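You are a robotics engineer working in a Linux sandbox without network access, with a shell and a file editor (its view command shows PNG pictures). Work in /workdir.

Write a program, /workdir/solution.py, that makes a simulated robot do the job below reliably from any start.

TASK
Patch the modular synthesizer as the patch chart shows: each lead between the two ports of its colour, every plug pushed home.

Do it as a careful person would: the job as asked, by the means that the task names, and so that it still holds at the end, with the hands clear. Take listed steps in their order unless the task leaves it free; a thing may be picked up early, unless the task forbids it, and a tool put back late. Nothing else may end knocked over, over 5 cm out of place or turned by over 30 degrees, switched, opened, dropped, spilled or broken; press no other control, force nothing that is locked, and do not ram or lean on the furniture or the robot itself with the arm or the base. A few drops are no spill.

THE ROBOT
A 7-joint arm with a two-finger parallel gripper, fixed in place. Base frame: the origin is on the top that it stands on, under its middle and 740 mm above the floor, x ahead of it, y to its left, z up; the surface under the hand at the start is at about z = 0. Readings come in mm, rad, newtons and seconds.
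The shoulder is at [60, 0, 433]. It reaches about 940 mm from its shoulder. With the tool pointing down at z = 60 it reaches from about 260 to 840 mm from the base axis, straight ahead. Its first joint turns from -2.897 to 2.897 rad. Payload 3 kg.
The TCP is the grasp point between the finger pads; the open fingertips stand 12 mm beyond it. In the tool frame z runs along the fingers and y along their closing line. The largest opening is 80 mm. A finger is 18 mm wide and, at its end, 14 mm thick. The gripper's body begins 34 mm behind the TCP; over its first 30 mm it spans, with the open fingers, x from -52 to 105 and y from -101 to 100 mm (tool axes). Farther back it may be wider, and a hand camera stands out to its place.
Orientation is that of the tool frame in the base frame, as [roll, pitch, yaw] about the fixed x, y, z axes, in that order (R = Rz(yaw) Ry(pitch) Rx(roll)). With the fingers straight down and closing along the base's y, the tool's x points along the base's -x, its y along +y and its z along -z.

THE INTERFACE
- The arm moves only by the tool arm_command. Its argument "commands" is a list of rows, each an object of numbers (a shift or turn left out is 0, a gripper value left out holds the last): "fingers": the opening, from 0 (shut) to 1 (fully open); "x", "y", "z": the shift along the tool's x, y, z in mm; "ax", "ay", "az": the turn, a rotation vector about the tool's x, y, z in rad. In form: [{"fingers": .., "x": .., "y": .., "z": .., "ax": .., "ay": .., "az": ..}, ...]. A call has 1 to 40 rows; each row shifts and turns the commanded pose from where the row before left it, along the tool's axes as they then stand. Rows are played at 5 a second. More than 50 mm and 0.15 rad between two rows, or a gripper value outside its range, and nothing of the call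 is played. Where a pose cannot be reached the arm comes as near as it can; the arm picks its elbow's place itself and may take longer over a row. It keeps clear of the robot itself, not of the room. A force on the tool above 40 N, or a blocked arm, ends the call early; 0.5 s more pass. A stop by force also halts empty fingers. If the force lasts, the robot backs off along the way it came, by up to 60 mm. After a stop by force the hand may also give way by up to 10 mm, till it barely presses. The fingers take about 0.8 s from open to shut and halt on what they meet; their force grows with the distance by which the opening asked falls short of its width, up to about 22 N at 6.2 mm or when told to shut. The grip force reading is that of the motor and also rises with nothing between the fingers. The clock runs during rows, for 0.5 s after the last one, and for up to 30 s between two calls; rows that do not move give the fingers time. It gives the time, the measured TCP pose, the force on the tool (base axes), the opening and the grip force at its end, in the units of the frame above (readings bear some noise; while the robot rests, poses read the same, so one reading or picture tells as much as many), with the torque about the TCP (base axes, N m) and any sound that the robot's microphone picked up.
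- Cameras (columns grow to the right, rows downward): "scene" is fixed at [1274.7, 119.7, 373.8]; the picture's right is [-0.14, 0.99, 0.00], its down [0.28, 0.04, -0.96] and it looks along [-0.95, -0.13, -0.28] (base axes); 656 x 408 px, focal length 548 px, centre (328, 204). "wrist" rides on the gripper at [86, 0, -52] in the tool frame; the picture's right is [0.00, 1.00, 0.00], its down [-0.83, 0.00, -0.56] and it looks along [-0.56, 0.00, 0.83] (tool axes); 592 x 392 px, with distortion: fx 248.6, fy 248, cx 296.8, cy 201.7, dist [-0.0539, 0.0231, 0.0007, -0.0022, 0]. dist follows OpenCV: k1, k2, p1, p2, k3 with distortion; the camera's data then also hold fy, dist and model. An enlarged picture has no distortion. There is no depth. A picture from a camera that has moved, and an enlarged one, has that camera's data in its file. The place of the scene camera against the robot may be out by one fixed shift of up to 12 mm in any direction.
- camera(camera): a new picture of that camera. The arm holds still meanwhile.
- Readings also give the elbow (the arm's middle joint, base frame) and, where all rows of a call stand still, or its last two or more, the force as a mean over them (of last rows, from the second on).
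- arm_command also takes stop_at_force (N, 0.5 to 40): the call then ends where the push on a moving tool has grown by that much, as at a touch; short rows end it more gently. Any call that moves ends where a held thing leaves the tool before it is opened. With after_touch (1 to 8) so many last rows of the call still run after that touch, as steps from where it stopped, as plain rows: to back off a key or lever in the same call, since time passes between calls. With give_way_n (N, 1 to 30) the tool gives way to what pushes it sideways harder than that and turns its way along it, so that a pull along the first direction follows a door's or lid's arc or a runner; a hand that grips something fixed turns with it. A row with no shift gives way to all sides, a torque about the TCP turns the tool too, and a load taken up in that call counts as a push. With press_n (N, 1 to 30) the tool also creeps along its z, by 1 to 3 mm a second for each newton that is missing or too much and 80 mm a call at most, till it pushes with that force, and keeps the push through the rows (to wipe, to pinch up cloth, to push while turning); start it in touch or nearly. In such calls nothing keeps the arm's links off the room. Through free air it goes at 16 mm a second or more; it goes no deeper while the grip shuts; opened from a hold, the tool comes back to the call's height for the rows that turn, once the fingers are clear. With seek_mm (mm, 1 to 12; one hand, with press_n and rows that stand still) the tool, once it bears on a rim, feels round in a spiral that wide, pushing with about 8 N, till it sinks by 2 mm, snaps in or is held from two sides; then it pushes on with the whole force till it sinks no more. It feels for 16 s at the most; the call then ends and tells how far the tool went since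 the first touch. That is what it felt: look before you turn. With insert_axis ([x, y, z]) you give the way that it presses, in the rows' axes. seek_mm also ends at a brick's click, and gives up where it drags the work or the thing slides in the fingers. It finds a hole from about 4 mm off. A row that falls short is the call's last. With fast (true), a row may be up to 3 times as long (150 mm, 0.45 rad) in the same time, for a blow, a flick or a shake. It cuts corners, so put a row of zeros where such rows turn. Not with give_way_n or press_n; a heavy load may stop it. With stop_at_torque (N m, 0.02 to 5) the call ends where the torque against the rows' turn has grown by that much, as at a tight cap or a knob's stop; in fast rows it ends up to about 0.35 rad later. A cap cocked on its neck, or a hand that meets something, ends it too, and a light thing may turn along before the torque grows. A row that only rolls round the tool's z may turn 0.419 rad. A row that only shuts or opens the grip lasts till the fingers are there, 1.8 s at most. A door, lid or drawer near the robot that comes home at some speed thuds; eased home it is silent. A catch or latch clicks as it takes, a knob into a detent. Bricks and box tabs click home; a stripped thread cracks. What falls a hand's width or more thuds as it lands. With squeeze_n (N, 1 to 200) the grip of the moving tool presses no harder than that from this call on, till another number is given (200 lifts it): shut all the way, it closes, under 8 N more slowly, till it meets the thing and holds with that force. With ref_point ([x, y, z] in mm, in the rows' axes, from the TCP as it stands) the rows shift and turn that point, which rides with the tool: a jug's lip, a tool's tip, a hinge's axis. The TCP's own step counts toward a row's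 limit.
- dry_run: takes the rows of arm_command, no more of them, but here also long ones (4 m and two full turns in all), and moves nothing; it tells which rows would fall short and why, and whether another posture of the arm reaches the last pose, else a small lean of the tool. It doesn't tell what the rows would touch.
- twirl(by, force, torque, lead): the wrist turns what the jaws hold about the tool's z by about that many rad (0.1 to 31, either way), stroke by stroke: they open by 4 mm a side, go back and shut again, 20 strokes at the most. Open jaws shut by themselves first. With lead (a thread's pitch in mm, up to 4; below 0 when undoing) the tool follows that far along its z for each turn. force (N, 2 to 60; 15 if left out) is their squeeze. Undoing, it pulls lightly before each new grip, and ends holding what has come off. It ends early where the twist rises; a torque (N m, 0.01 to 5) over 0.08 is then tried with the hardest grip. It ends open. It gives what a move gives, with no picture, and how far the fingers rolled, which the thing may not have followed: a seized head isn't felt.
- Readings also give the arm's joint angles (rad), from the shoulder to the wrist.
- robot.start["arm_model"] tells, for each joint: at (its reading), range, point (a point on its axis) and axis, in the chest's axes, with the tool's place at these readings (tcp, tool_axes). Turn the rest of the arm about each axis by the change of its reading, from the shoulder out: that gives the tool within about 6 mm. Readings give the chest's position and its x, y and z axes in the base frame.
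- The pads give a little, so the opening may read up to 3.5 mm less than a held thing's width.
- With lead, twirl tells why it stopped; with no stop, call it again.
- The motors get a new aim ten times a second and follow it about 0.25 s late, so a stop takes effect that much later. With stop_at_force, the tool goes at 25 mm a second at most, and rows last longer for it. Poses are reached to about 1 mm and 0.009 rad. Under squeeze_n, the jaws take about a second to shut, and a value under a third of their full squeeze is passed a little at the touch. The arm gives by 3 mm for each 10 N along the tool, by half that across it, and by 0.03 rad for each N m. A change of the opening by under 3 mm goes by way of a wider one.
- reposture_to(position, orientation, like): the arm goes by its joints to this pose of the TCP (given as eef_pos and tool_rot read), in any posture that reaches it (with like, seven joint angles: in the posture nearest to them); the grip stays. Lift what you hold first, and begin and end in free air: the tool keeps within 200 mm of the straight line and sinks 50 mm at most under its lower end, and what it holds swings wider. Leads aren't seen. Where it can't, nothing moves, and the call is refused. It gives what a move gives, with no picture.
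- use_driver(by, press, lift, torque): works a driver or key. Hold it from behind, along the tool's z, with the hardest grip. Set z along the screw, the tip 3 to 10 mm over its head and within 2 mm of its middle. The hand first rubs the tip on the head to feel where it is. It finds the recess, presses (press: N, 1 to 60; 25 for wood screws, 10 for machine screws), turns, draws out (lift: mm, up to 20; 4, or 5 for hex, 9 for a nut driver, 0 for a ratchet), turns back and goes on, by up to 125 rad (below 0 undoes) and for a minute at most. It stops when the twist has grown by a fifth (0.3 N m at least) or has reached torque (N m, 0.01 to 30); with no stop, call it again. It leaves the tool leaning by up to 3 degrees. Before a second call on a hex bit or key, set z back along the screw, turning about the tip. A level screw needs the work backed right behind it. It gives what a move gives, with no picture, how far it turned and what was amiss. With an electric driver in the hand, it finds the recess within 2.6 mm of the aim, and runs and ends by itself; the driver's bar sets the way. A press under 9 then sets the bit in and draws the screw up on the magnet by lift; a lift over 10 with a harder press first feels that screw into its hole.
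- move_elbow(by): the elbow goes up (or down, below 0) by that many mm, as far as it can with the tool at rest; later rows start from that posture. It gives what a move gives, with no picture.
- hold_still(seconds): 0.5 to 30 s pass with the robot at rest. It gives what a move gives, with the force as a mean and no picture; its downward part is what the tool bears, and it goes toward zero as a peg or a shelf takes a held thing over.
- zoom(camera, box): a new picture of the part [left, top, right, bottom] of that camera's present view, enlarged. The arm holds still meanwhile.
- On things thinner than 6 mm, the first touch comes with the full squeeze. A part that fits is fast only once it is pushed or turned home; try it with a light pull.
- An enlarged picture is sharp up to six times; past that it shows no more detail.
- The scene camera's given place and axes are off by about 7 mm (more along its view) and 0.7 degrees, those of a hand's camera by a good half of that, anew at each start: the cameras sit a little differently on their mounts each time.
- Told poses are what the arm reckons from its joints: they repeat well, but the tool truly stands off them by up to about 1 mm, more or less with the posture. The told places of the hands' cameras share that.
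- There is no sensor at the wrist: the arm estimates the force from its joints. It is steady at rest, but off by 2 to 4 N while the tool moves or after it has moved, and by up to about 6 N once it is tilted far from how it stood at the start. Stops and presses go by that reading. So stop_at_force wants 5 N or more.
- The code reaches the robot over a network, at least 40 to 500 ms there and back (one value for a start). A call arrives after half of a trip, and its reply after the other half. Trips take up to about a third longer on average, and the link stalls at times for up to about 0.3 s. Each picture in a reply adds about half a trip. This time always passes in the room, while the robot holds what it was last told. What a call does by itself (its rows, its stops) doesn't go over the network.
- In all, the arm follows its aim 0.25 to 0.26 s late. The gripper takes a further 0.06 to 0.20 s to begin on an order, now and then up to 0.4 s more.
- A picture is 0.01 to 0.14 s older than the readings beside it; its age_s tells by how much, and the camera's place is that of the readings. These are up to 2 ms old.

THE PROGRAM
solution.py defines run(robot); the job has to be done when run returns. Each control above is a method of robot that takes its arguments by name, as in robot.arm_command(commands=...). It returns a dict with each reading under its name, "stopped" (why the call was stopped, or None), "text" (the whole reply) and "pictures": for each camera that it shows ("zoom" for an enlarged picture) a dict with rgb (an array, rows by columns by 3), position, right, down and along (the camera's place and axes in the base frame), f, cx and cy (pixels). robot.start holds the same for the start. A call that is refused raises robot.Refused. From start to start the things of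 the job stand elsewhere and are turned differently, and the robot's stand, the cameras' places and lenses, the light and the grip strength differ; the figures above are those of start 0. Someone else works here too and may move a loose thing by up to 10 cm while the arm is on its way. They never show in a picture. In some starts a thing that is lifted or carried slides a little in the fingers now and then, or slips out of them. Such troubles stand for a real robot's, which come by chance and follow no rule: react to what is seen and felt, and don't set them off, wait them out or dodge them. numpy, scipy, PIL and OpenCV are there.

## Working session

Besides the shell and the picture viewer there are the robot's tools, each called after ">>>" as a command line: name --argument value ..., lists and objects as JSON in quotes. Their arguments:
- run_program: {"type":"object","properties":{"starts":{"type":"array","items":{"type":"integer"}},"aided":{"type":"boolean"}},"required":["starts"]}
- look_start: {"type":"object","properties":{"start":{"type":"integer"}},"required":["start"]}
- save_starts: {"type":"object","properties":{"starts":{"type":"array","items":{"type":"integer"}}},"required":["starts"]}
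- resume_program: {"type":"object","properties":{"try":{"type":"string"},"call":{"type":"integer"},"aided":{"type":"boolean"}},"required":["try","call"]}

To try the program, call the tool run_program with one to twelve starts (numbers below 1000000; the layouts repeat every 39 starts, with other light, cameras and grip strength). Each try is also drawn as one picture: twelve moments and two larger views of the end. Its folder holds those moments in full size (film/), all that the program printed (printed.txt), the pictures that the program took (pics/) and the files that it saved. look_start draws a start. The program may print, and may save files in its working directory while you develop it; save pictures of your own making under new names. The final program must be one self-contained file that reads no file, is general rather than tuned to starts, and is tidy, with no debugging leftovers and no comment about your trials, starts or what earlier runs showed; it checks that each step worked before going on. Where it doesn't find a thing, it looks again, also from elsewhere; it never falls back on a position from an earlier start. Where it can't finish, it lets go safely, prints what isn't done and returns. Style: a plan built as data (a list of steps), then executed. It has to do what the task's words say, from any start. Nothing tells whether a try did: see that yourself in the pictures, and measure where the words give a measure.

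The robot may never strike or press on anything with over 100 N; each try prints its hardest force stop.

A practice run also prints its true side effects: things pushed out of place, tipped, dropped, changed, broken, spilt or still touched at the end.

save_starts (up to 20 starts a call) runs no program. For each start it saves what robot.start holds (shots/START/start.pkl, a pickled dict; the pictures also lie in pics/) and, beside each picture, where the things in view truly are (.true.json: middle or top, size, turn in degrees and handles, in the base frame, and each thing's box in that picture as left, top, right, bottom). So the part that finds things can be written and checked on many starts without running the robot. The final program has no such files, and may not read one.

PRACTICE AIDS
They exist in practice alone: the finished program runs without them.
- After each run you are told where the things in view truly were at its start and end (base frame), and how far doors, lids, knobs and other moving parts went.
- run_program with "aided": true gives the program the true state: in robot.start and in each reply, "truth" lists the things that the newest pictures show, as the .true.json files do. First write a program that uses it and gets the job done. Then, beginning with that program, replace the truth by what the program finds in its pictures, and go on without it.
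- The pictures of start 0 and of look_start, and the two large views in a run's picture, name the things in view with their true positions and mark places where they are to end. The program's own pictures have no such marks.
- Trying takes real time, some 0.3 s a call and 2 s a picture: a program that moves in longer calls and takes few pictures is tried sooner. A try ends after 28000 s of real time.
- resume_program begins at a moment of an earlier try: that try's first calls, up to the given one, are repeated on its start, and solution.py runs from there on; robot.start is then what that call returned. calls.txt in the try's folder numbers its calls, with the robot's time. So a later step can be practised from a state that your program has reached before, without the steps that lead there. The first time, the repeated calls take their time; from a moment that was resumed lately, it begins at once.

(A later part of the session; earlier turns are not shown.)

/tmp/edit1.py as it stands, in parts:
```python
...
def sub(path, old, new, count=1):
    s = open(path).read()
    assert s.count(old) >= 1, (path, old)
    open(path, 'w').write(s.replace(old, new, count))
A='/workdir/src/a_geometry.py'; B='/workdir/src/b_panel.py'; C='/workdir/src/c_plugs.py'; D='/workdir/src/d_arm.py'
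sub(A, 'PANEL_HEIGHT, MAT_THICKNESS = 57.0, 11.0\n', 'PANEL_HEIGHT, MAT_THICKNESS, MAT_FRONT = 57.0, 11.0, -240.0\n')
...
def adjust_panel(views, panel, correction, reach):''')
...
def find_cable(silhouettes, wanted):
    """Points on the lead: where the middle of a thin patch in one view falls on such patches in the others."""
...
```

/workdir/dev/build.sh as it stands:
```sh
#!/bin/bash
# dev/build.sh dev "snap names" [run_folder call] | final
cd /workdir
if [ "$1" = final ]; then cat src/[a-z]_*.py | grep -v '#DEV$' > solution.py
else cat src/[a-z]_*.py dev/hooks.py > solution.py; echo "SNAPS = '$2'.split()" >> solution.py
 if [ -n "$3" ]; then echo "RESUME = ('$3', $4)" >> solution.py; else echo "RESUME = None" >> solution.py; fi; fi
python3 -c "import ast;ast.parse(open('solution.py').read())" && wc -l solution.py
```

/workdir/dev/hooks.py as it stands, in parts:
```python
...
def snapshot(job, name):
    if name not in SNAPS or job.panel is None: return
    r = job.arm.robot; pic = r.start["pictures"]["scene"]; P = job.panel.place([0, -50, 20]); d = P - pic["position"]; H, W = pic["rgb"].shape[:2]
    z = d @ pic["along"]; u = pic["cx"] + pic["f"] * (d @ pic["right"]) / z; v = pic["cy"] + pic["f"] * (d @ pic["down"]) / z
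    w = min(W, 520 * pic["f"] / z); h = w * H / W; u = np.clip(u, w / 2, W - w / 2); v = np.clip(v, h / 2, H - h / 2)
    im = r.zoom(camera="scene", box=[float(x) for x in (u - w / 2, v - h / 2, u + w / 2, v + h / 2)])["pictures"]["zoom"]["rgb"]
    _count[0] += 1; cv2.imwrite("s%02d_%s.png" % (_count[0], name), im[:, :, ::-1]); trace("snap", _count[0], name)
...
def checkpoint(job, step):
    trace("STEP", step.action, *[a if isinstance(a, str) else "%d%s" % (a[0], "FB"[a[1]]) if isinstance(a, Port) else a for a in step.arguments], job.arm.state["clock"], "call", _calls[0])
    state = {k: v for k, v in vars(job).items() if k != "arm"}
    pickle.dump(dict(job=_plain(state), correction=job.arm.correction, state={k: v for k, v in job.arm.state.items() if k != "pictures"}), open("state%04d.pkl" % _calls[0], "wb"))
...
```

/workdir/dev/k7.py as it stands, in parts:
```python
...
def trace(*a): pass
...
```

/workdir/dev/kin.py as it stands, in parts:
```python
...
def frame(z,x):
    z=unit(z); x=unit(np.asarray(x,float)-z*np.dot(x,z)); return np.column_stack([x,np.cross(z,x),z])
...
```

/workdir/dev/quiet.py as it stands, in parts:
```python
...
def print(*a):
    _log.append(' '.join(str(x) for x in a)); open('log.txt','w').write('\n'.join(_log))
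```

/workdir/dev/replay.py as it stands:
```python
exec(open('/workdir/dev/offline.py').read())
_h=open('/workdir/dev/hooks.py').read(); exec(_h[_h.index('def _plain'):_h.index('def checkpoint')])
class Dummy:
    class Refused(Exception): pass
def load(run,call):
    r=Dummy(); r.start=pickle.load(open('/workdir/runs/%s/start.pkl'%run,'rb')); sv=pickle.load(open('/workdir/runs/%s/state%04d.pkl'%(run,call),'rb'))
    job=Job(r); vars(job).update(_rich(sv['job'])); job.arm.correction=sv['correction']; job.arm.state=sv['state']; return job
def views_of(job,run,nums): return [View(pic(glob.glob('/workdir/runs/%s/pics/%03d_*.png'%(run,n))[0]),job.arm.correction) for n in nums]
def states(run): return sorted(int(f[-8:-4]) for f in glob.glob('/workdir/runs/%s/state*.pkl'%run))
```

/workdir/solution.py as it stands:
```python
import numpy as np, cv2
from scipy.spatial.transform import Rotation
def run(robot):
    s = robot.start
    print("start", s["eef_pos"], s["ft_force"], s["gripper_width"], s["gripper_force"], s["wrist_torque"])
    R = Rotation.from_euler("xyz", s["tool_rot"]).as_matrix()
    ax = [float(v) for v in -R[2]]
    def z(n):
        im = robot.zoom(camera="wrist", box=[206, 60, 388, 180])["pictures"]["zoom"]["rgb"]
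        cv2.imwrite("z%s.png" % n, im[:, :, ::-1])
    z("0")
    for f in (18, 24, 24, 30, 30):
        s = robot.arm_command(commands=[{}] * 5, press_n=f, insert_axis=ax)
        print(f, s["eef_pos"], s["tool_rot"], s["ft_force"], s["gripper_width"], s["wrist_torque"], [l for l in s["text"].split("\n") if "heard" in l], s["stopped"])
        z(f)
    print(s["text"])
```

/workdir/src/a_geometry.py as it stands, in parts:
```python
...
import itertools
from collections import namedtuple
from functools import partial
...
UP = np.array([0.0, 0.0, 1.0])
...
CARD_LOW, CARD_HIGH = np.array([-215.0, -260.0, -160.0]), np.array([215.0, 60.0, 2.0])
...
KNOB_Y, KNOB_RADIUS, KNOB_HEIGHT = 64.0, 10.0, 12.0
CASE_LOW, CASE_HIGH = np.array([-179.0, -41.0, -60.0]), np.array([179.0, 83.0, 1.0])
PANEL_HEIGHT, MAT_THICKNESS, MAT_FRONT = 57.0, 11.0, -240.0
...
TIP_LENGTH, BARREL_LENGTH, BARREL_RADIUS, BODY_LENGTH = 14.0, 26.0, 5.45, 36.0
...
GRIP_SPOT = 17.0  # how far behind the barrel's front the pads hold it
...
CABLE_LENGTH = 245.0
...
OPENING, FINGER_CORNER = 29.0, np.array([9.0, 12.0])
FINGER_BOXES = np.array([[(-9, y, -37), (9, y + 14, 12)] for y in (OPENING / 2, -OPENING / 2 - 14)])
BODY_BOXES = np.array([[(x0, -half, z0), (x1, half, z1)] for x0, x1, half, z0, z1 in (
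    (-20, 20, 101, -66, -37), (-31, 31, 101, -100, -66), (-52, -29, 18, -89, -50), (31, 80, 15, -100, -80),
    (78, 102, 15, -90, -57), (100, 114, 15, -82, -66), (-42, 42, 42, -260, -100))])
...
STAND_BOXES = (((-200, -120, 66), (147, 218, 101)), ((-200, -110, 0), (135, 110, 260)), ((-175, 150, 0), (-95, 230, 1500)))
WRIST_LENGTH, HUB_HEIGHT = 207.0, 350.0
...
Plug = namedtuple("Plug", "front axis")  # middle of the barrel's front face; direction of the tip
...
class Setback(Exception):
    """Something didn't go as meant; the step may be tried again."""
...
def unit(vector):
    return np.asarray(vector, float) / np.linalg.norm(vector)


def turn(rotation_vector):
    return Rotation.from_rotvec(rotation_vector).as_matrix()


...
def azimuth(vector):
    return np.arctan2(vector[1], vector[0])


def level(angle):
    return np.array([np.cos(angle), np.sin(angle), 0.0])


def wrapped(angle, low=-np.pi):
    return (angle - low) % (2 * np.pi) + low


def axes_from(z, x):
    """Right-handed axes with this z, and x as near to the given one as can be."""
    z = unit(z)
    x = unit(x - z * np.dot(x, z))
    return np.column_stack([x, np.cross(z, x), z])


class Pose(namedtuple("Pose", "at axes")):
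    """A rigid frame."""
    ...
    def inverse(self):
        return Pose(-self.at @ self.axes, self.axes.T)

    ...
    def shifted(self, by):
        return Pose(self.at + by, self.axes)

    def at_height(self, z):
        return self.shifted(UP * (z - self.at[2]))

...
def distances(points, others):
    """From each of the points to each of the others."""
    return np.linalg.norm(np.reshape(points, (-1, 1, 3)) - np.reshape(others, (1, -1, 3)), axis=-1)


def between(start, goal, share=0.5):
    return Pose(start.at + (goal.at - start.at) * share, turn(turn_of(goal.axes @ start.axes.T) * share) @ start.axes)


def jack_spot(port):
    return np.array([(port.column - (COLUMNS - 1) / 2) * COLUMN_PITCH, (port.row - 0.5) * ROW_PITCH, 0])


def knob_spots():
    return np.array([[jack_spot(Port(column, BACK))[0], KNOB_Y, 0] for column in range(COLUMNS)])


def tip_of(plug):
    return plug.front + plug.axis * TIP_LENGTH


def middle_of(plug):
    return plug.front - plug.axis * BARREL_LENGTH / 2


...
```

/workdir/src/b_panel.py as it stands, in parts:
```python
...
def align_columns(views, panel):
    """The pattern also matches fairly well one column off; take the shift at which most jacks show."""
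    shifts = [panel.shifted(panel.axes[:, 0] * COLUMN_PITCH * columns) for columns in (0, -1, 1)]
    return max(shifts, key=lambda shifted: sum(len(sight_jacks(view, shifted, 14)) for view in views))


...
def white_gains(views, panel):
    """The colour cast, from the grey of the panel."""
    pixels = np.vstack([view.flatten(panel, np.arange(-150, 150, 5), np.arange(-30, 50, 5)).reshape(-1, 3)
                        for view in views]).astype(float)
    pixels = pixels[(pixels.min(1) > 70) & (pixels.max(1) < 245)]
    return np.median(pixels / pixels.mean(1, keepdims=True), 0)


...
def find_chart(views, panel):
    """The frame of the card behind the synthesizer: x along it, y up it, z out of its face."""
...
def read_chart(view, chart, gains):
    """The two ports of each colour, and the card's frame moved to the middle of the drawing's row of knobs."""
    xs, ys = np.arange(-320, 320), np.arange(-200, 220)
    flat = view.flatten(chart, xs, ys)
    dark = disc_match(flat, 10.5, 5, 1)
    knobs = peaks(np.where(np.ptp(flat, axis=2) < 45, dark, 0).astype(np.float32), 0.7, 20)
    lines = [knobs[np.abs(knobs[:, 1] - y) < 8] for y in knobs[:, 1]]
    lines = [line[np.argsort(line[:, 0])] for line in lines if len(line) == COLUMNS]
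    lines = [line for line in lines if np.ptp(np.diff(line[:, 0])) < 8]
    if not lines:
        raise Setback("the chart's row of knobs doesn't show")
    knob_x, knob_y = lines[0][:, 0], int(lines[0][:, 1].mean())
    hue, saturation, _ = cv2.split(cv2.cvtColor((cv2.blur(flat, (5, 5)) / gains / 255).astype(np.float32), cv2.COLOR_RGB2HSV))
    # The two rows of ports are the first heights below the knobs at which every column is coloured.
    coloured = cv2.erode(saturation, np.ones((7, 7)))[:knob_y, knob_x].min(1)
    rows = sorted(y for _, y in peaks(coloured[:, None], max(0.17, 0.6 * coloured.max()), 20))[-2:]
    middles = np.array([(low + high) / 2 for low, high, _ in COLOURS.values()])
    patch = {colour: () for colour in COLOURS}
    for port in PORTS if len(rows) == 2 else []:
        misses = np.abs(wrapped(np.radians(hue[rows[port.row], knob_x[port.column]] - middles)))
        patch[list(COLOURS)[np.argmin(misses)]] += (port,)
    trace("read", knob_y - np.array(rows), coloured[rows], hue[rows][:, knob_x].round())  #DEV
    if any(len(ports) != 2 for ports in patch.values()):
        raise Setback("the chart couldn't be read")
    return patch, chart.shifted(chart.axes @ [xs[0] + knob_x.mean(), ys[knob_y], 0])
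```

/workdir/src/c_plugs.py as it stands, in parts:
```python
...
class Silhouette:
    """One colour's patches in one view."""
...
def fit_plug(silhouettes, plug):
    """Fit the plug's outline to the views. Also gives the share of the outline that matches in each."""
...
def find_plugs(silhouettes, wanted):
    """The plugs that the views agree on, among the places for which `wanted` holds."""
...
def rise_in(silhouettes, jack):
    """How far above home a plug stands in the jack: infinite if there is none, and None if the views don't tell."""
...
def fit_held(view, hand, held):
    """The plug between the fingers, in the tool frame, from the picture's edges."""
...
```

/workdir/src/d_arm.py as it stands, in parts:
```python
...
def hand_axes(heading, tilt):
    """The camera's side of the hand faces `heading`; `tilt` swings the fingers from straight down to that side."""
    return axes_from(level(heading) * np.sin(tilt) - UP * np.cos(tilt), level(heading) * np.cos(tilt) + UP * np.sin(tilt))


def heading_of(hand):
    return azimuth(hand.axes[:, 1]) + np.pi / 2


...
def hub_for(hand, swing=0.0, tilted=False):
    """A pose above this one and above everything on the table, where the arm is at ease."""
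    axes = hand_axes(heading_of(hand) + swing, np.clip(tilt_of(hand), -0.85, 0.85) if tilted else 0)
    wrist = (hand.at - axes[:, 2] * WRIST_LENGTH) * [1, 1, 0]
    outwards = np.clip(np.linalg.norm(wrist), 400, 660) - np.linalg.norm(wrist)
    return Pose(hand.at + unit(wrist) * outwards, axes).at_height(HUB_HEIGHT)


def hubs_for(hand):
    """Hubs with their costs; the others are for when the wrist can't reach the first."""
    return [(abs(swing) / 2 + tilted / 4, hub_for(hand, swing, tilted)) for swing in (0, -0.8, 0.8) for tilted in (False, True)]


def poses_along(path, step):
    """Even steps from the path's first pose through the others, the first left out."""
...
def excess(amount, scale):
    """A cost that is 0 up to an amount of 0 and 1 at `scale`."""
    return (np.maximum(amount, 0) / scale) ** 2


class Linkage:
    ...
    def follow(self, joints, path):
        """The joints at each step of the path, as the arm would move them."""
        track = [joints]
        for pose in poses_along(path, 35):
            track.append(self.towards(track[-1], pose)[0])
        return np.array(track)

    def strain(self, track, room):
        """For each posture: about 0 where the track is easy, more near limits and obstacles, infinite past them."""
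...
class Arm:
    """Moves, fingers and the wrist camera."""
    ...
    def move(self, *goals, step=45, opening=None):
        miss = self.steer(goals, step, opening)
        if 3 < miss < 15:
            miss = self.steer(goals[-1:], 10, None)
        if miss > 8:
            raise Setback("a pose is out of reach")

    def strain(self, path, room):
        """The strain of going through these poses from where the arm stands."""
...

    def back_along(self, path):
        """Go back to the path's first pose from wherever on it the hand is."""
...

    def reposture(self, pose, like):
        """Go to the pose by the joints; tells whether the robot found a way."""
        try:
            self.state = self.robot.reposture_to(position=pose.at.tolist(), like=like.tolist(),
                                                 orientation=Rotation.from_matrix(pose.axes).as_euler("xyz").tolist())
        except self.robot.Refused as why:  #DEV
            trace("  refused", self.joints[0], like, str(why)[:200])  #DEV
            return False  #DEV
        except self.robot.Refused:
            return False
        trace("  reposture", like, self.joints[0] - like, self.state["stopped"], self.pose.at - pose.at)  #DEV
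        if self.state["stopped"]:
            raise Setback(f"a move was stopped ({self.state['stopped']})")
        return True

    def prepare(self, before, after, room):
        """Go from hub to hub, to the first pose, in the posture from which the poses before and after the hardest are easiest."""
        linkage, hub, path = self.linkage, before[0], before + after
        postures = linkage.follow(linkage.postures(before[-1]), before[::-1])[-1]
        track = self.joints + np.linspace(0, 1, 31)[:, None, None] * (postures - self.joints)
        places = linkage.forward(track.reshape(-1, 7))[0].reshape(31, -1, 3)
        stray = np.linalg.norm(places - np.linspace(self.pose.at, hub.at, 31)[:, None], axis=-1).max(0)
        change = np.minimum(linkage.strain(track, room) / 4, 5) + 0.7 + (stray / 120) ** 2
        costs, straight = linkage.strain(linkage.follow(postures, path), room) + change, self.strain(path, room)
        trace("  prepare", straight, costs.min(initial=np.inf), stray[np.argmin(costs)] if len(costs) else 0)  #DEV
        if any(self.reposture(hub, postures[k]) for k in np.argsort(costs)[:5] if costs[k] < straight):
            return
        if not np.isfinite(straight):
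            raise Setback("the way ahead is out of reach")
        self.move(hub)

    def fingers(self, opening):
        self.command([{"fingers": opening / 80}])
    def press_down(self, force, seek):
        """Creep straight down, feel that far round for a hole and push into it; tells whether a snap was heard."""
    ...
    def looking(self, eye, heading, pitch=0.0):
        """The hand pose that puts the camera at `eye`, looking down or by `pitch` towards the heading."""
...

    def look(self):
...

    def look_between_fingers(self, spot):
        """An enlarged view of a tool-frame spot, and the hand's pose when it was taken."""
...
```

```bash
cd /workdir; cat > src/e_plan.py <<'E'
# ---------------------------------------------------------------- room for the hand

def box_surface(low, high, spacing):
    ticks = [np.linspace(a, b, int(np.ceil((b - a) / spacing)) + 1) for a, b in zip(low, high)]
    points = np.array(list(itertools.product(*ticks)))
    return points[(np.isclose(points, low) | np.isclose(points, high)).any(1)]


def box_distance(points, low, high):
    low, high = np.asarray(low), np.asarray(high)
    beyond = [np.maximum(low[..., k] - points[..., k], points[..., k] - high[..., k]) for k in range(3)]
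    return np.sqrt(sum(np.maximum(b, 0) ** 2 for b in beyond)) + np.minimum(np.max(beyond, axis=0), 0)


def from_hands(points, hands, boxes):
    """For each pose of the hand, how far each point is from the nearest of these boxes on it."""
    local = np.array([hand.local(points) for hand in hands], np.float32)
    return np.min([box_distance(local, low, high) for low, high in boxes.astype(np.float32)], axis=0)


def brushing(cable, hands):
    """For each pose: about how many of the cable's points the hand touches or has between its fingers."""
    boxes = np.vstack([BODY_BOXES, [[FINGER_BOXES[1, 0], FINGER_BOXES[0, 1]]]])
    return np.clip(1 - from_hands(cable, hands, boxes) / 7, 0, 1.5).sum(1)


def beads(spots, height, radius):
    """Upright rods as balls: rows of x, y, z and radius."""
    return np.reshape([[*(spot + UP * z), radius] for spot in spots for z in np.linspace(0, height, 6)], (-1, 4))


BODY_POINTS = np.vstack([box_surface(low, high, 14 if high[2] > -100 else 45) for low, high in BODY_BOXES])
FINGER_POINTS = np.vstack([box_surface(low, high, 9) for low, high in FINGER_BOXES])


class Room:
    """What the hand and the arm have to keep clear of: blocks and rigid balls, and, if they can, cables."""

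    def __init__(self, panel=None, chart=None, filled=(), cables=(), floor=MAT_THICKNESS):
        self.panel, self.floor, base = panel, floor, Pose(np.zeros(3), np.eye(3))
        self.blocks = [(base, [-2000, -2000, -100], [2000, 2000, floor]), *((base, low, high) for low, high in STAND_BOXES)]
        self.blocks += [block for block in ((panel, CASE_LOW, CASE_HIGH), (chart, CARD_LOW, CARD_HIGH)) if block[0]]
        self.cables = np.vstack([np.zeros((0, 3)), *cables])
        if panel:
            self.jacks = [panel.place(jack_spot(port)) for port in filled]
            self.balls = np.vstack([beads(panel.place(knob_spots()), KNOB_HEIGHT - 6, KNOB_RADIUS),
                                    beads(self.jacks, BODY_LENGTH, BARREL_RADIUS)])

    def gaps(self, points):
        """The distance of each point from the nearest block."""
        return np.min([box_distance(frame.local(points), low, high) for frame, low, high in self.blocks], axis=0)

    def crowding(self, hands):
        """For each pose: 0 with ample room, more as it gets tight, infinite where the hand would touch a rigid thing."""
        fingers, body = (np.minimum(self.gaps(np.array([hand.place(points) for hand in hands])).min(1),
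                                    (from_hands(self.balls[:, :3], hands, boxes) - self.balls[:, 3]).min(1))
                         for points, boxes in ((FINGER_POINTS, FINGER_BOXES), (BODY_POINTS, BODY_BOXES)))
        cost = excess(14 - body, 5) + excess(5 - fingers, 5) + brushing(self.cables, hands) / 14
        return np.where((fingers > 0.5) & (body > 2), cost, np.inf)

    def crowding_along(self, path):
        return self.crowding([pose for pose in poses_along(path, 40) if pose.at[2] < 290] or path[-1:]).max()

    def snagging(self, tips):
        """The cost of an upright plug's tip going through these places, where it might hook a cable or pin it down."""
        swept = np.vstack([np.linspace(start, end, 12) for start, end in zip(tips, tips[1:])])
        near = self.cables[np.linalg.norm(self.cables - tips[-1], axis=1) < 130]
        return np.clip(1.5 - distances(near, swept + UP * TIP_LENGTH / 2).min(1) / 10, 0, 1).sum() / 1.5


# ---------------------------------------------------------------- grips and routes

Grip = namedtuple("Grip", "cost plug hand held")
Route = namedtuple("Route", "grip side descent lift carry leaving")

# Angles in degrees between plug and fingers, with their costs. Above 0 the tip points to the camera's side.
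SLANTS = {36: 0.4, 40: 0.1, 43: 0, 48: 0.1, 54: 0.4, 60: 1, -45: 2.5, -54: 2, -62: 1.7, -72: 1.7, -84: 2}
# Angles in degrees from the synthesizer's front at which a lead's free end may be laid, with their costs.
TRAILS = {0: 0, -15: 0.3, 15: 0.3, -30: 0.8, 30: 0.8, -45: 1.8, 45: 1.8, -60: 3, 60: 3, -80: 5}
# Heights of the tip as it arrives above the jack, with their costs: over the cables, or under them.
ARRIVALS = {25: 0, 7: 0.6, 70: 0.8}


def held_plug(slant, depth):
    """A plug in the tool frame, at `slant` to the fingers, whose corner reaches `depth` past its axis."""
    axis = np.array([np.sin(abs(slant)), np.cos(slant)])
    point = FINGER_CORNER * [-1, 1] - depth * np.array([-axis[1], axis[0]])
    enters, leaves = (-FINGER_CORNER[0] - point[0]) / axis[0], np.min((FINGER_CORNER - point) / axis)
    x, z = point + axis * ((enters + leaves) / 2 + GRIP_SPOT)
    return Plug(np.array([x * np.sign(slant), 0, z]), np.array([np.sin(slant), 0, np.cos(slant)]))


def hand_holding(held, plug, side):
    """The hand pose at which `held` coincides with `plug`, the hand leaning out to `side` of it."""
    return Pose(plug.front, axes_from(plug.axis, side)) @ Pose(held.front, axes_from(held.axis, -UP)).inverse()


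def hand_over(held, spot, side):
    """The hand pose at which the held plug stands upright with its tip at the spot."""
    return hand_holding(held, Plug(spot + UP * TIP_LENGTH, -UP), side)


def before(hand, by):
    """The pose on the way down to a grip."""
    return hand.shifted(unit(UP - hand.axes[:, 2]) * by)


def grips_for(plug, cable, room):
    """Ways to take hold of a loose plug: rolled round it, or askew, so that the pads turn it as they shut.

    A hand that pushes the plug's own cable moves the plug, so that costs as much as touching other leads.
    """
    upper, spot = unit(UP - plug.axis * plug.axis[2] + 1e-6), plug.front - plug.axis * GRIP_SPOT
    if abs(plug.axis[2]) > 0.8:
        stances = [(roll, 0, 0) for roll in range(-180, 180, 20)]
    else:
        stances = [(roll, skew, (roll / 40) ** 2 + (skew / 14) ** 2) for roll in (0, -12, 12, -25, 25) for skew in (0, -12, 12, -22, 22)]
    cables = np.vstack([cable[np.linalg.norm(cable - spot, axis=1) > 28], room.cables[np.linalg.norm(room.cables - spot, axis=1) < 50]])
    depths, grips = np.array([10.5, 9, 7, 5.2, 4.2, 3.4]), []
    for (slant, penalty), (roll, skew, awkwardness) in itertools.product(SLANTS.items(), stances):
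        axis = turn(upper * np.radians(skew)) @ plug.axis
        helds = [held_plug(np.radians(slant), depth) for depth in depths]
        hands = [hand_holding(held, Plug(spot + axis * GRIP_SPOT, axis), turn(axis * np.radians(roll)) @ upper) for held in helds]
        costs = room.crowding(hands) + (depths[0] - depths) / 5
        best = np.argmin(costs)
        touching = brushing(cables, [before(hands[best], by) for by in (0, 12, 25, 45)]).max() / 2
        grips.append(Grip(costs[best] + penalty + awkwardness + touching, plug, hands[best], helds[best]))
    return [grip for grip in grips if np.isfinite(grip.cost)]


def swing_between(start, goal):
    return wrapped(heading_of(goal) - heading_of(start))


def arrivals(start, jack, direction, room):
    """The tip's last places on its way from `start`, coming in from that direction, with their costs."""
    for height, cost in ARRIVALS.items():
        tips = [jack + direction * 65 + UP * (height + 20), jack + direction * 30 + UP * (height + 3), jack + UP * height]
        yield cost + room.snagging([start, *tips, jack]), tips


def free_carries(held, jack, side, room):
    """Paths for a lead's first plug: set the hanging end down, then draw the plug to above the jack."""
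    for (angle, cost), reach, swing in itertools.product(TRAILS.items(), (205, 170), (0, -0.6, 0.6, -1.2, 1.2)):
        trail, first_side = turn(UP * np.radians(angle)) @ -room.panel.axes[:, 1], turn(UP * swing) @ side
        if max(trail @ side, trail @ first_side) > 0.35 or not 290 < np.linalg.norm((jack + trail * 150)[:2]) < 740:
            continue
        landing = jack + trail * reach
        start = landing + first_side * 55 - UP * (room.gaps(landing + UP * 20) - 20).clip(0, PANEL_HEIGHT - MAT_THICKNESS)
        crossed = distances(room.jacks, np.linspace(jack, landing, 12)).min(1)
        rest = room.panel.local(jack + trail * 135)
        cost += excess(45 - crossed, 22).sum() + (205 - reach) / 60 + abs(swing) * 0.7
        cost += excess(MAT_FRONT + 45 - room.panel.local([landing, start])[:, 1].min(), 25)
        cost += excess(70 - box_distance(rest, CASE_LOW, CASE_HIGH), 15) if rest[1] < CASE_LOW[1] + 20 or abs(rest[0]) > 150 else 0
        for extra, tips in arrivals(start + UP * 120, jack, unit((start - jack) * [1, 1, 0]), room):
            sides = [turn(UP * swing * share) @ side for share in (1, 1, 0.3, 0.1, 0)]
            yield cost + extra, trail, list(zip([start + UP * 180, start + UP * 120, *tips], sides))


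def tethered_carries(grip, jack, side, room, anchor):
    """Paths for a lead's second plug, within the cable's reach of the first."""
    forwards, start = -room.panel.axes[:, 1], tip_of(grip.plug)
    for swing, out, height in itertools.product((0, -0.9, 0.9), (0, 60), (50, 130)):
        direction = turn(UP * swing) @ side
        stage = jack + direction * 85 + forwards * out + UP * height
        span = np.linalg.norm(stage + UP * TIP_LENGTH - anchor)
        cost = abs(swing) / 3 + out / 100 + height / 200 + excess(span - 0.8 * CABLE_LENGTH, 15)
        cost += room.snagging([start + UP * 35, (start + stage) / 2 + UP * height / 2, stage])
        for extra, tips in arrivals(stage, jack, direction, room):
            yield cost + extra, None, [(tip, side) for tip in (stage, *tips)]


def ways_out(hand, room):
    """From a thing that was let go to a hub, with their costs."""
    back = hand.shifted(-hand.axes[:, 2] * 45)
    clears = ((0, hand.shifted(-hand.axes[:, 2] * 120)), (0.2, back.shifted(UP * 70)))
    ways = [(cost + extra, [back, clear, between(clear, hub).at_height(max(clear.at[2], 270)), hub])
            for (cost, hub), (extra, clear) in itertools.product(hubs_for(hand), clears)]
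    return [(cost + room.crowding_along(way), way) for cost, way in ways]


def ways_in(hand, room):
    """From a hub down to a grip, with their costs; the last pose but one is for a last look at the plug."""
    near = before(hand, 70)
    ways = [(cost, [hub, Pose(near.at, between(near, hub).axes).at_height(max(near.at[2] + 20, 220)), near, hand])
            for cost, hub in hubs_for(hand)]
    return [(cost + room.crowding_along(way[:3]), way) for cost, way in ways]


class Planner:
    """A best-first search for the way to grip a plug and bring it to the jack.

    `anchor` is the jack of the lead's other end, if that is in; routes that are like the `failed` ones cost more.
    Each stage checks one more part of a route and yields what may follow, with the least that it can cost.
    The arm's joints are followed outwards from the seated plug, for each posture that reaches it.
    """

    def __init__(self, linkage, room, jack, anchor, failed):
        self.linkage, self.room, self.jack, self.anchor, self.failed = linkage, room, jack, anchor, failed
        self.sides = [turn(UP * angle) @ room.panel.axes[:, 1] for angle in np.radians(np.arange(0, 360, 10))]
        self.slants, self.crowdings, self.stances = set(), {}, {}

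    def best_route(self, grips):
        order, queue = itertools.count(), []
        likeness = [sum(np.exp(-np.linalg.norm(grip.hand.axes - route.grip.hand.axes) / 0.5) for route in self.failed) for grip in grips]
        found = [(grip.cost + 5 * like, partial(self.take, grip.cost + 5 * like, grip)) for grip, like in zip(grips, likeness)]
        for count in range(2500):
            for cost, stage in found:
                if np.isfinite(cost):
                    heapq.heappush(queue, (cost, next(order), stage))
            if not queue:
                break
            cost, _, stage = heapq.heappop(queue)
            if isinstance(stage, Route):
                trace("route", "slant %.0f" % np.degrees(np.arctan2(stage.grip.held.axis[0], stage.grip.held.axis[2])), "skew %.0f" % np.degrees(stage.grip.plug.axis @ stage.grip.hand.axes[:, 1]), "lean %.0f" % np.degrees(wrapped(azimuth(stage.side) - azimuth(self.room.panel.axes[:, 1]))), "cost %.1f grip %.1f" % (cost, stage.grip.cost), "n", count, "via", *[((p.place(tip_of(stage.grip.held)) - self.jack) @ self.room.panel.axes).round() for p in (stage.carry[-4], stage.carry[-2])])  #DEV
                return stage
            found = stage()
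        trace("route none", count, len(grips))  #DEV
        return None

    def strains(self, postures, path):
        track = self.linkage.follow(postures, path)
        return self.linkage.strain(track, self.room), track[-1]

    def take(self, cost, grip):
        """Check the way to the grip. A first plug needs only the best grip of each slant."""
        if tuple(grip.held.axis) in self.slants:
            return
        postures = self.linkage.postures(grip.hand)
        if len(postures):
            ways = [(extra + self.strains(postures, way[::-1])[0].min(), way) for extra, way in ways_in(grip.hand, self.room)]
            extra, descent = min(ways, key=lambda item: item[0])
            yield cost + extra, partial(self.lean, cost + extra, grip, descent)

    def lean(self, cost, grip, descent):
        """Choose the side that the hand leans to at the jack."""
        slant = tuple(grip.held.axis)
        if slant in self.slants:
            return
        if self.anchor is None:
            self.slants.add(slant)
        hands = [hand_over(grip.held, self.jack - UP * TIP_LENGTH, side) for side in self.sides]
        if tuple(grip.held.front) not in self.crowdings:
            self.crowdings[tuple(grip.held.front)] = self.room.crowding(hands)
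        for side, seated, crowding in zip(self.sides, hands, self.crowdings[tuple(grip.held.front)]):
            total = cost + crowding + (swing_between(grip.hand, seated) / (4 if self.anchor is None else 1.2)) ** 2
            total += sum(1.5 * np.exp(-np.linalg.norm(side - route.side) / 0.4) for route in self.failed)
            yield total, partial(self.seat, total, Route(grip, side, descent, [], None, [seated]))

    def seat(self, cost, route):
        """Check the way out from the jack, and choose the carry."""
        (seated,), stance = route.leaving, tuple(np.r_[route.grip.held.axis, route.side])
        if stance not in self.stances:
            postures, ways = self.linkage.postures(seated), ways_out(seated, self.room)
            strains = np.array([extra + self.strains(postures, [seated] + way)[0] for extra, way in ways])
            easy = np.isfinite(strains).any(0)
            self.stances[stance] = postures[easy], strains.min(0)[easy], [ways[k][1] for k in strains.argmin(0)[easy]]
        postures, strains, exits = self.stances[stance]
        if self.anchor is None:
            carries = free_carries(route.grip.held, self.jack, route.side, self.room)
        else:
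            carries = tethered_carries(route.grip, self.jack, route.side, self.room, self.anchor)
        for extra, _, places in sorted(carries, key=lambda carry: carry[0])[:12] if len(postures) else []:
            costs = cost + extra + strains
            yield costs.min(), partial(self.carry, costs, route, places, postures, exits)

    def carry(self, costs, route, places, postures, exits):
        """Check the carry, and choose the hub that the arm comes from."""
        hand, carry = route.grip.hand, [hand_over(route.grip.held, tip, side) for tip, side in places]
        if self.anchor is not None:
            lifted = hand.shifted(UP * 35 + unit((self.anchor - route.grip.plug.front) * [1, 1, 0] + 1e-6) * 8)
            carry = [lifted, between(lifted, carry[0]).at_height(max(carry[0].at[2], lifted.at[2]))] + carry
        crowding = self.room.crowding_along(carry)
        if not np.isfinite(crowding):
            return
        strains, postures = self.strains(postures, route.leaving + carry[::-1])
        costs = costs + crowding + strains / 2
        if self.anchor is None:
            hub, above = route.descent[:2]
            lift = [hand.shifted(UP * 40), Pose(hand.at, above.axes).at_height(200), hub]
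            starts = [(extra, [hub], route._replace(lift=lift, carry=[hub] + carry)) for extra, hub in hubs_for(carry[0])]
        else:
            starts = [(0, route.descent, route._replace(carry=carry))]
            starts += [(0.5, way, route._replace(carry=carry, descent=way)) for _, way in ways_in(hand, self.room)]
        for extra, way, whole in starts:
            yield costs.min() + extra, partial(self.begin, costs + extra, whole, postures, exits, way + carry[:1])

    def begin(self, costs, route, postures, exits, way):
        costs = costs + self.strains(postures, way[::-1])[0] / 2
        yield costs.min(), route._replace(leaving=route.leaving + exits[np.argmin(costs)])


def pinches_for(cable, spot, room):
    """Hand poses that pinch the cable from above, best first: near the spot, with room, where it runs level."""
    pinches = []
    for point in cable[distances(cable, np.reshape(room.jacks, (-1, 3)) + UP * 18).min(1, initial=np.inf) > 35]:
        piece = cable[np.linalg.norm(cable - point, axis=1) < 14]
        direction = np.linalg.svd(piece - piece.mean(0))[2][0]
        for heading in azimuth(direction) + np.array([0, np.pi]):
            hand = Pose(piece.mean(0), hand_axes(heading, 0))
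            hand = hand.shifted(UP * max(FINGER_CORNER[1] + 1.5 - room.gaps(hand.at), 0))
            pinches.append((room.crowding([hand])[0] + np.linalg.norm(point - spot) / 30 + 4 * abs(direction[2]), hand))
    return [hand for cost, hand in sorted(pinches, key=lambda pinch: pinch[0]) if np.isfinite(cost)]


E
sed -i 's/yield cost + extra, trail, list/yield cost + extra, list/; s/yield cost + extra, None, \[/yield cost + extra, [/; s/for extra, _, places in/for extra, places in/' src/e_plan.py
cat > src/f_job.py <<'E'
# ---------------------------------------------------------------- the job

Step = namedtuple("Step", "action arguments")


class Job:
    """What is known of the scene, and the actions that the plan's steps name."""

    def __init__(self, robot):
        self.arm = Arm(robot)
        self.panel = self.chart = self.gains = None
        self.patch = {}        # colour -> its two ports
        self.filled = {}       # port -> colour of the plug that is home in it
        self.cables = {}       # colour -> points on that lead, as far as the last look showed it
        self.whereabouts = {}  # colour -> where its loose plugs are expected
        self.failed = defaultdict(list)  # port -> routes that didn't work

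    def jack(self, port):
        return self.panel.place(jack_spot(port))

    def anchors(self, colour):
        return [self.jack(port) for port in self.patch[colour] if port in self.filled]

    @property
    def backwards(self):
        return azimuth(self.panel.axes[:, 1])

    @property
    def table(self):
        return self.panel.at[2] - PANEL_HEIGHT if self.panel else 0.0

    def room(self, but=None):
        cables = [points for colour, points in self.cables.items() if colour != but]
        return Room(self.panel, self.chart, self.filled, cables, self.table + MAT_THICKNESS)

    def in_free_air(self, points):
        """Which points lie where a lead can be."""
        gaps = Room(self.panel, self.chart, floor=self.table).gaps(points)
        return (gaps > 0.5) & (points[..., 2] < self.panel.at[2] + 170) & (self.chart.local(points)[..., 2] > 8)

    # -- looking

    def look_from(self, poses):
        """A view from each of the poses that is in reach; the arm comes and goes by way of a hub."""
        arm, views = self.arm, []
        first, last = (pose if pose.at[2] > HUB_HEIGHT else hub_for(pose, tilted=True) for pose in (poses[0], poses[-1]))
        if not arm.prepare([first, poses[0]], [*poses[1:], last], self.room()):
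            return [view for pose in poses for view in self.look_from([pose])] if len(poses) > 1 else []
        for pose in poses:
            arm.move(pose, opening=0)
            views.append(arm.look())
        arm.move(last)
        return views

    def look_at_panel(self, *places):
        """Views from these eyes in the panel's frame, each with its swing and pitch towards the back."""
        views = self.look_from([self.arm.looking(self.panel.place(eye), self.backwards + swing, pitch) for eye, swing, pitch in places])
        if len(views) < min(len(places), 3):
            raise Setback("too few views are in reach")
        return views

    def look_over(self, *spots):
        """Each colour's silhouettes in views along a zigzag from the first spot to the last; also notes the cables."""
        local = self.panel.local(spots)
        y, height, pitch = (max(local[0, 1], -150), 215, 0.3) if local[0, 1] < -60 else (-10, 275, 0.05)
        xs = np.arange(-400, 400, 10)
        radii = np.linalg.norm(self.panel.place([[x, y, 0] for x in xs])[:, :2], axis=1)
        xs = xs[(radii > 330) & (radii < 740)]
        low = np.clip(local[:, 0].min() - 70, xs.min(), xs.max() - 150)
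        high = np.clip(local[:, 0].max() + 70, low + 150, xs.max())
        xs = np.linspace(low, high, max(int(round((high - low) / 85)) + 1, 3))
        xs = xs[::-1] if self.panel.local(self.arm.pose.at)[0] > xs.mean() else xs
        views = self.look_at_panel(*(((x, y - 10 - 55 * (k % 2), height + 35 * (k % 2)), 0, pitch) for k, x in enumerate(xs)))
        return self.note_cables(views)

    def note_cables(self, views):
        silhouettes = {colour: [Silhouette(view, colour, self.gains) for view in views] for colour in self.patch}
        self.cables = {colour: find_cable(silhouettes[colour], self.in_free_air) for colour in self.patch}
        return silhouettes

    def note_port(self, colour, port, silhouettes):
        """Revise whether the port is filled, where the views leave no doubt."""
        rise = rise_in(silhouettes[colour], self.jack(port))
        trace("rise", colour, port, rise)  #DEV
        if rise is not None and rise < 1.2:
            self.filled[port] = colour
        elif rise is not None and rise > 2.4:
            self.filled.pop(port, None)

    # -- survey

    def find_panel(self):
        arm = self.arm
        arm.move(arm.pose.at_height(max(arm.pose.at[2], HUB_HEIGHT)), opening=0)
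        facing, matches, views = azimuth(arm.pose.at), [(0.0, None)], []
        for offset in np.radians([0, -45, 45, -90, 90]):
            bearing = np.clip(facing + offset, -2.4, 2.4)
            matches += map(match_panel, self.look_from([Pose(level(bearing) * 370 + UP * 450, hand_axes(bearing + np.pi, 0.1))]))
            trace("match", matches[-1][0], matches[-1][1] and matches[-1][1].at)  #DEV
            if matches[-1][0] > 0.66:
                break
        score, panel = max(matches, key=lambda match: match[0])
        if score > 0.5:
            views = self.look_from([arm.looking(panel.at + UP * 330, azimuth(panel.at) + np.pi)])
            score, panel = max([(score, panel), *map(match_panel, views)], key=lambda match: match[0])
        trace("match", score, panel and panel.at)  #DEV
        if score < 0.55:
            raise Setback("the synthesizer wasn't found")
        self.panel = panel
        return views

    def survey(self):
        arm = self.arm
        self.panel = self.chart = None
        overhead = self.find_panel()
        ahead = self.look_at_panel(((90, -70, 300), 0.25, 0.65), ((0, -20, 330), 0, 0.75), ((-90, -70, 300), -0.25, 0.65))
        down = self.look_at_panel(((-130, -110, 270), -0.3, 0.15), ((0, -160, 290), 0, 0.15), ((130, -110, 270), 0.3, 0.15), ((0, -60, 290), 0, 0))
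        self.panel = align_columns(overhead + down, self.panel)
        for reach in (14, 4):
            self.panel, arm.correction = adjust_panel(overhead + ahead + down, self.panel, arm.correction, reach)
        self.gains = white_gains(down, self.panel)
        face, readings = find_chart(ahead, self.panel), []
        for view in ahead:
            with contextlib.suppress(Setback):
                readings.append(read_chart(view, face, self.gains))
        if not readings or any(patch != readings[0][0] for patch, _ in readings):
            raise Setback("the chart couldn't be read")
        self.patch, self.chart = readings[0]
        self.note_cables(down)
        for colour, points in self.cables.items():
            self.whereabouts[colour] = np.median(points, axis=0) if len(points) else self.panel.place([0, -130, 0])
            trace(colour, [len(points)], self.panel.local(self.whereabouts[colour]))  #DEV

    # -- one plug

    def search(self, colour, port):
        """The lead's loose plugs, and the views of them: first where they are expected, then all about the synthesizer."""
        def wanted(points):
            free = [np.linalg.norm(points - anchor - UP * 18, axis=-1) > 22 for anchor in self.anchors(colour)]
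            return np.all([self.in_free_air(points), *free], axis=0)

        places = [self.panel.place([x, y, 0]) for y in (-130, 0) for x in (0, -170, 170)]
        places.sort(key=lambda place: np.linalg.norm(place - self.whereabouts[colour]))
        for place in [self.whereabouts[colour]] + places[:4]:
            silhouettes = self.look_over(place, self.jack(port))
            for own in self.patch[colour]:
                self.note_port(colour, own, silhouettes)
            plugs = [] if port in self.filled else find_plugs(silhouettes[colour], wanted)
            if plugs:
                self.whereabouts[colour] = np.mean([middle_of(plug) for plug in plugs], axis=0)
            if plugs or port in self.filled:
                break
        return plugs, silhouettes[colour]

    def pick(self, colour, route, silhouettes):
        arm, (_, plug, hand, held) = self.arm, route.grip
        arm.move(*route.descent[1:-1], opening=OPENING)
        nearest = sorted(silhouettes, key=lambda silhouette: np.linalg.norm(silhouette.view.pose.at - plug.front))[:3]
        closer, shares = fit_plug(nearest + [Silhouette(arm.look(), colour, self.gains)], plug)
        trace("pick", colour, self.panel.local(plug.front), plug.axis @ self.panel.axes, "refit", closer.front - plug.front, shares, "held", held.front)  #DEV
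        if shares[-1] < 0.5 or np.linalg.norm(closer.front - plug.front) > 7:
            raise Setback(f"the {colour} plug isn't where it was seen")
        hand = Pose(closer.front, axes_from(closer.axis, hand.axes[:, 1])) @ Pose(plug.front, axes_from(plug.axis, hand.axes[:, 1])).inverse() @ hand
        arm.move(before(hand, 14), step=25)
        arm.move(hand, step=8)
        snapshot(self, "grip")  #DEV
        arm.fingers(0)
        trace("grip", arm.opening, arm.pose.at - hand.at)  #DEV
        if not 8.7 < arm.opening < 12:
            raise Setback(f"the fingers missed the {colour} plug's barrel")

    def check_hold(self, colour):
        if self.arm.opening < 7:
            raise Setback(f"the {colour} plug slipped out of the fingers")

    def measure(self, colour, held):
        self.check_hold(colour)
        return fit_held(*self.arm.look_between_fingers(held.front - held.axis * 10), held)

    def push(self, colour, held, jack, force, seek):
        """Press the plug down; tells whether it snapped home, and how far above home it seems to be."""
        snapped = self.arm.press_down(force, seek)
        self.check_hold(colour)
        rise = (self.arm.pose.place(held.front) - jack)[2]
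        trace("seek", (self.arm.pose.place(held.front) - jack) @ self.panel.axes, snapped)  #DEV
        return snapped and rise < 3, rise

    def insert(self, colour, jack, route, room):
        """Feel for the jack and push the plug in; tells whether it snapped home, if it went in at all.

        Further tries aim nearer and farther, the way that the camera judges worst.
        """
        arm, nominal, side = self.arm, route.grip.held, route.side
        for offset in (0, 0, 5, -5, 9, -9):
            held, aim = self.measure(colour, nominal), jack + side * offset
            if not np.isfinite(room.crowding([hand_over(held, aim - UP * 8, side)])[0]):
                raise Setback(f"the {colour} plug has slid too far in the fingers")
            arm.move(hand_over(held, aim + UP * 7, side), step=12)
            arm.move(hand_over(held, aim + UP * 2.5, side), step=8)
            snapshot(self, "aim")  #DEV
            home, rise = self.push(colour, held, jack, 16, 4.5)
            if not home and rise < 7.5:
                home, rise = self.push(colour, held, jack, 23, 1)
            if home or rise < 7.5:
                return home or self.push_again(colour, jack, route, rise)
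            arm.move(arm.pose.shifted(UP * (TIP_LENGTH + 9 - rise)), step=12)
        raise Setback(f"the {colour} plug didn't find its jack")

    def push_again(self, colour, jack, route, rise):
        """Take a new, unstrained grip of a plug that stands about `rise` above home, and push."""
        arm, nominal = self.arm, route.grip.held
        arm.fingers(BARREL_RADIUS * 2 + 7)
        arm.move(hand_over(nominal, jack + UP * (max(rise, 3) - TIP_LENGTH), route.side), step=8)
        arm.fingers(0)
        self.check_hold(colour)
        return arm.press_down(22, 1)

    def put_back(self, route, room, carried):
        """Take a plug that is still in the fingers back to where it lay."""
        arm = self.arm
        arm.fingers(0)
        if arm.opening < 2:
            return
        if route.lift and carried:
            arm.back_along(route.carry)
            if not arm.prepare(route.lift[::-1], [], room):
                return arm.move(*route.carry[1:3], route.carry[2].shifted(-UP * 90), step=20)
        arm.back_along([route.grip.hand.shifted(UP * 4)] + (route.lift or route.carry))

    def bring(self, colour, jack, route, room):
        """Carry the gripped plug to the jack and insert it, or else put it back."""
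        arm, carried = self.arm, False
        try:
            if route.lift:
                arm.move(*route.lift, step=30)
                if not arm.prepare(route.carry + route.leaving[:1], route.leaving[1:], room):
                    raise Setback("the way to the jack is out of reach")
                carried = True
                arm.move(route.carry[1], step=25)
            snapshot(self, "carry")  #DEV
            arm.move(*route.carry[2 if route.lift else 0:], step=18)
            return self.insert(colour, jack, route, room)
        except Setback as setback:  #DEV
            trace("TROUBLE", setback)  #DEV
            snapshot(self, "setback")  #DEV
            self.put_back(route, room, carried)  #DEV
            raise  #DEV
        except Setback:
            self.put_back(route, room, carried)
            raise

    def plug_in(self, colour, port):
        arm, jack = self.arm, self.jack(port)
        plugs, silhouettes = self.search(colour, port)
        if port in self.filled:
            return
        for other, cable in self.cables.items():
            if other != colour and (distances(cable, [jack + UP * 3, jack + UP * 10]).min(1) < 9).sum() > 1:
                self.shift_cable(other, jack)
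                raise Setback(f"the {other} lead lay over the jack")
        anchor, room, cable = next(iter(self.anchors(colour)), None), self.room(but=colour), self.cables[colour]
        grips = [grip for plug in plugs for grip in grips_for(plug, cable, room)]
        route = Planner(arm.linkage, room, jack, anchor, self.failed[port]).best_route(grips)
        if route is None:
            self.shift_cable(colour, self.whereabouts[colour])
            raise Setback(f"no {colour} plug lay where it could be taken")
        self.failed[port].append(route)
        ahead = (route.descent, route.lift) if route.lift else (route.descent + route.carry + route.leaving[:1], route.leaving[1:])
        if not arm.prepare(*ahead, room):
            raise Setback("the way to the plug is out of reach")
        self.pick(colour, route, silhouettes)
        home = self.bring(colour, jack, route, room)
        if route.lift:
            self.whereabouts[colour] = jack + unit((route.carry[2].at - route.side * 55 - jack) * [1, 1, 0]) * 150
        if not home:
            raise Setback(f"the {colour} plug went in without a snap")
        self.filled[port] = colour
        self.failed[port].pop()
        snapshot(self, "in")  #DEV
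        self.withdraw()
        snapshot(self, "done")  #DEV

    def shift_cable(self, colour, spot):
        """Pinch a lead near the spot and move it: a patched one up and back, any other onto the mat in front."""
        arm, room, anchors = self.arm, self.room(but=colour), self.anchors(colour)
        middle = np.mean(anchors or [self.panel.at], axis=0)
        offset = [0, 40, 70] if len(anchors) == 2 else [0, -115 - self.panel.local(middle)[1], 0]
        for hand in pinches_for(self.cables[colour], spot, room)[:12]:
            goal = Pose(middle + self.panel.axes @ offset, hand.axes)
            height = max(hand.at[2], goal.at[2]) + (45 if anchors else 180)
            path = [hub_for(hand), hand.shifted(UP * 40), hand, hand.at_height(height), goal.at_height(height), goal]
            if np.isfinite(room.crowding_along(path[2:])) and arm.prepare(path, [hub_for(goal)], room):
                trace("shift", colour, self.panel.local(hand.at), self.panel.local(goal.at))  #DEV
                arm.move(path[1], opening=OPENING)
                arm.move(hand, step=10)
                arm.fingers(0)
                arm.move(*path[3:], step=15)
                snapshot(self, "setback")  #DEV
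                self.whereabouts[colour] = goal.at
                return

    def withdraw(self):
        """Let go and rise to a hub."""
        arm, room = self.arm, self.room()
        arm.fingers(OPENING - 5)
        for _ in range(5):
            if self.chart is None or arm.pose.at[2] > HUB_HEIGHT - 20:
                return
            costs, ways = zip(*[(cost + arm.strain(way, room), way) for cost, way in ways_out(arm.pose, room)])
            trace("  withdraw", np.array(costs))  #DEV
            with contextlib.suppress(Setback):
                if np.isfinite(min(costs)):
                    arm.move(ways[np.argmin(costs)][0], step=15)
                    arm.move(*ways[np.argmin(costs)][1:], step=35)
                elif arm.pose.at[2] < 200 or not arm.prepare([hub_for(arm.pose)] * 2, [], room):
                    arm.move(before(arm.pose, 20), before(arm.pose, 20).shifted(UP * 50), step=15)

    def inspect(self):
        """Look at every port from the front and from above."""
        silhouettes = self.note_cables(self.look_at_panel(
            ((130, -130, 190), 0.3, 0.55), ((45, -170, 160), 0, 0.75), ((-45, -170, 160), 0, 0.75), ((-130, -130, 190), -0.3, 0.55),
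            ((-60, -50, 270), 0, 0.1), ((60, -50, 270), 0, 0.1)))
        for colour, ports in self.patch.items():
            for port in ports:
                self.note_port(colour, port, silhouettes)


def build_plan(patch, filled):
    """The plugs still to be put in: from right to left along the back row, so that no lead blocks a jack behind it."""
    plan = []
    for colour in sorted(patch, key=lambda colour: max((port.row, port.column) for port in patch[colour]), reverse=True):
        ports = sorted(patch[colour], key=lambda port: (port.row, abs(jack_spot(port)[0])), reverse=True)
        plan += [Step("plug_in", (colour, port)) for port in ports if port not in filled]
    return plan + [Step("inspect", ())]


def execute(job, step, tries=5):
    """Carry a step out, again after each setback; tells whether it was done."""
    for _ in range(tries):
        try:
            checkpoint(job, step)  #DEV
            getattr(job, step.action)(*step.arguments)
            return True
        except Setback as setback:
            trace("SETBACK", setback)  #DEV
            snapshot(job, "setback")  #DEV
            print(f"{step.action}: {setback}")
            job.withdraw()
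    return False


def run(robot):
    job = Job(robot)
    if not execute(job, Step("survey", ())):
        print("Not done: no lead is patched, as the synthesizer or its chart couldn't be made out.")
        return
    for _ in range(3):
        for step in build_plan(job.patch, job.filled):
            execute(job, step)
        missing = [colour for colour, ports in job.patch.items() for port in ports if port not in job.filled]
        if not missing:
            print("All the leads are patched.")
            return
    print(f"Not done: plugs that aren't home: {', '.join(missing)}.")
E
cat > /tmp/edit2.py <<'E'
exec(open('/tmp/edit1.py').read().split("A='")[0])
A='/workdir/src/a_geometry.py'; D='/workdir/src/d_arm.py'
sub(A,'from collections import namedtuple','from collections import defaultdict, namedtuple')
sub(D,'''        """Go from hub to hub, to the first pose, in the posture from which the poses before and after the hardest are easiest."""
        linkage, hub, path = self.linkage, before[0], before + after
        postures = linkage.follow(linkage.postures(before[-1]), before[::-1])[-1]''','''        """Go to the hub that a path begins with, in the posture that makes the path easiest; tells whether there is one.

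        The path comes in two parts: up to its hardest pose, and the rest.
        """
        linkage, hub, path = self.linkage, first[0], first + rest
        postures = linkage.follow(linkage.postures(first[-1]), first[::-1])[-1]''')
sub(D,'def prepare(self, before, after, room):','def prepare(self, first, rest, room):')
sub(D,'''            return
        if not np.isfinite(straight):
            raise Setback("the way ahead is out of reach")
        self.move(hub)
''','''            return True
        if np.isfinite(straight):
            self.move(hub)
        return np.isfinite(straight)
''')
E
python3 /tmp/edit2.py; dev/build.sh dev "done setback"
```

```text
1540 solution.py
```

```bash
cd /workdir; wc -l src/* solution.py; grep -n "def prepare" -A22 src/d_arm.py; grep -c "find_cable\|rise_in\|align_columns" src/*
```

```text
   190 src/a_geometry.py
   181 src/b_panel.py
   200 src/c_plugs.py
   245 src/d_arm.py
   305 src/e_plan.py
   364 src/f_job.py
  1540 solution.py
  3025 total
194:    def prepare(self, first, rest, room):
195-        """Go to the hub that a path begins with, in the posture that makes the path easiest; tells whether there is one.
196-
197-        The path comes in two parts: up to its hardest pose, and the rest.
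198-        """
199-        linkage, hub, path = self.linkage, first[0], first + rest
200-        postures = linkage.follow(linkage.postures(first[-1]), first[::-1])[-1]
201-        track = self.joints + np.linspace(0, 1, 31)[:, None, None] * (postures - self.joints)
202-        places = linkage.forward(track.reshape(-1, 7))[0].reshape(31, -1, 3)
203-        stray = np.linalg.norm(places - np.linspace(self.pose.at, hub.at, 31)[:, None], axis=-1).max(0)
204-        change = np.minimum(linkage.strain(track, room) / 4, 5) + 0.7 + (stray / 120) ** 2
205-        costs, straight = linkage.strain(linkage.follow(postures, path), room) + change, self.strain(path, room)
206-        trace("  prepare", straight, costs.min(initial=np.inf), stray[np.argmin(costs)] if len(costs) else 0)  #DEV
207-        if any(self.reposture(hub, postures[k]) for k in np.argsort(costs)[:5] if costs[k] < straight):
208-            return True
209-        if np.isfinite(straight):
210-            self.move(hub)
211-        return np.isfinite(straight)
212-
213-    def fingers(self, opening):
214-        self.command([{"fingers": opening / 80}])
215-
216-    def press_down(self, force, seek):
src/a_geometry.py:0
src/b_panel.py:1
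src/c_plugs.py:2
src/d_arm.py:0
src/e_plan.py:0
src/f_job.py:3
```

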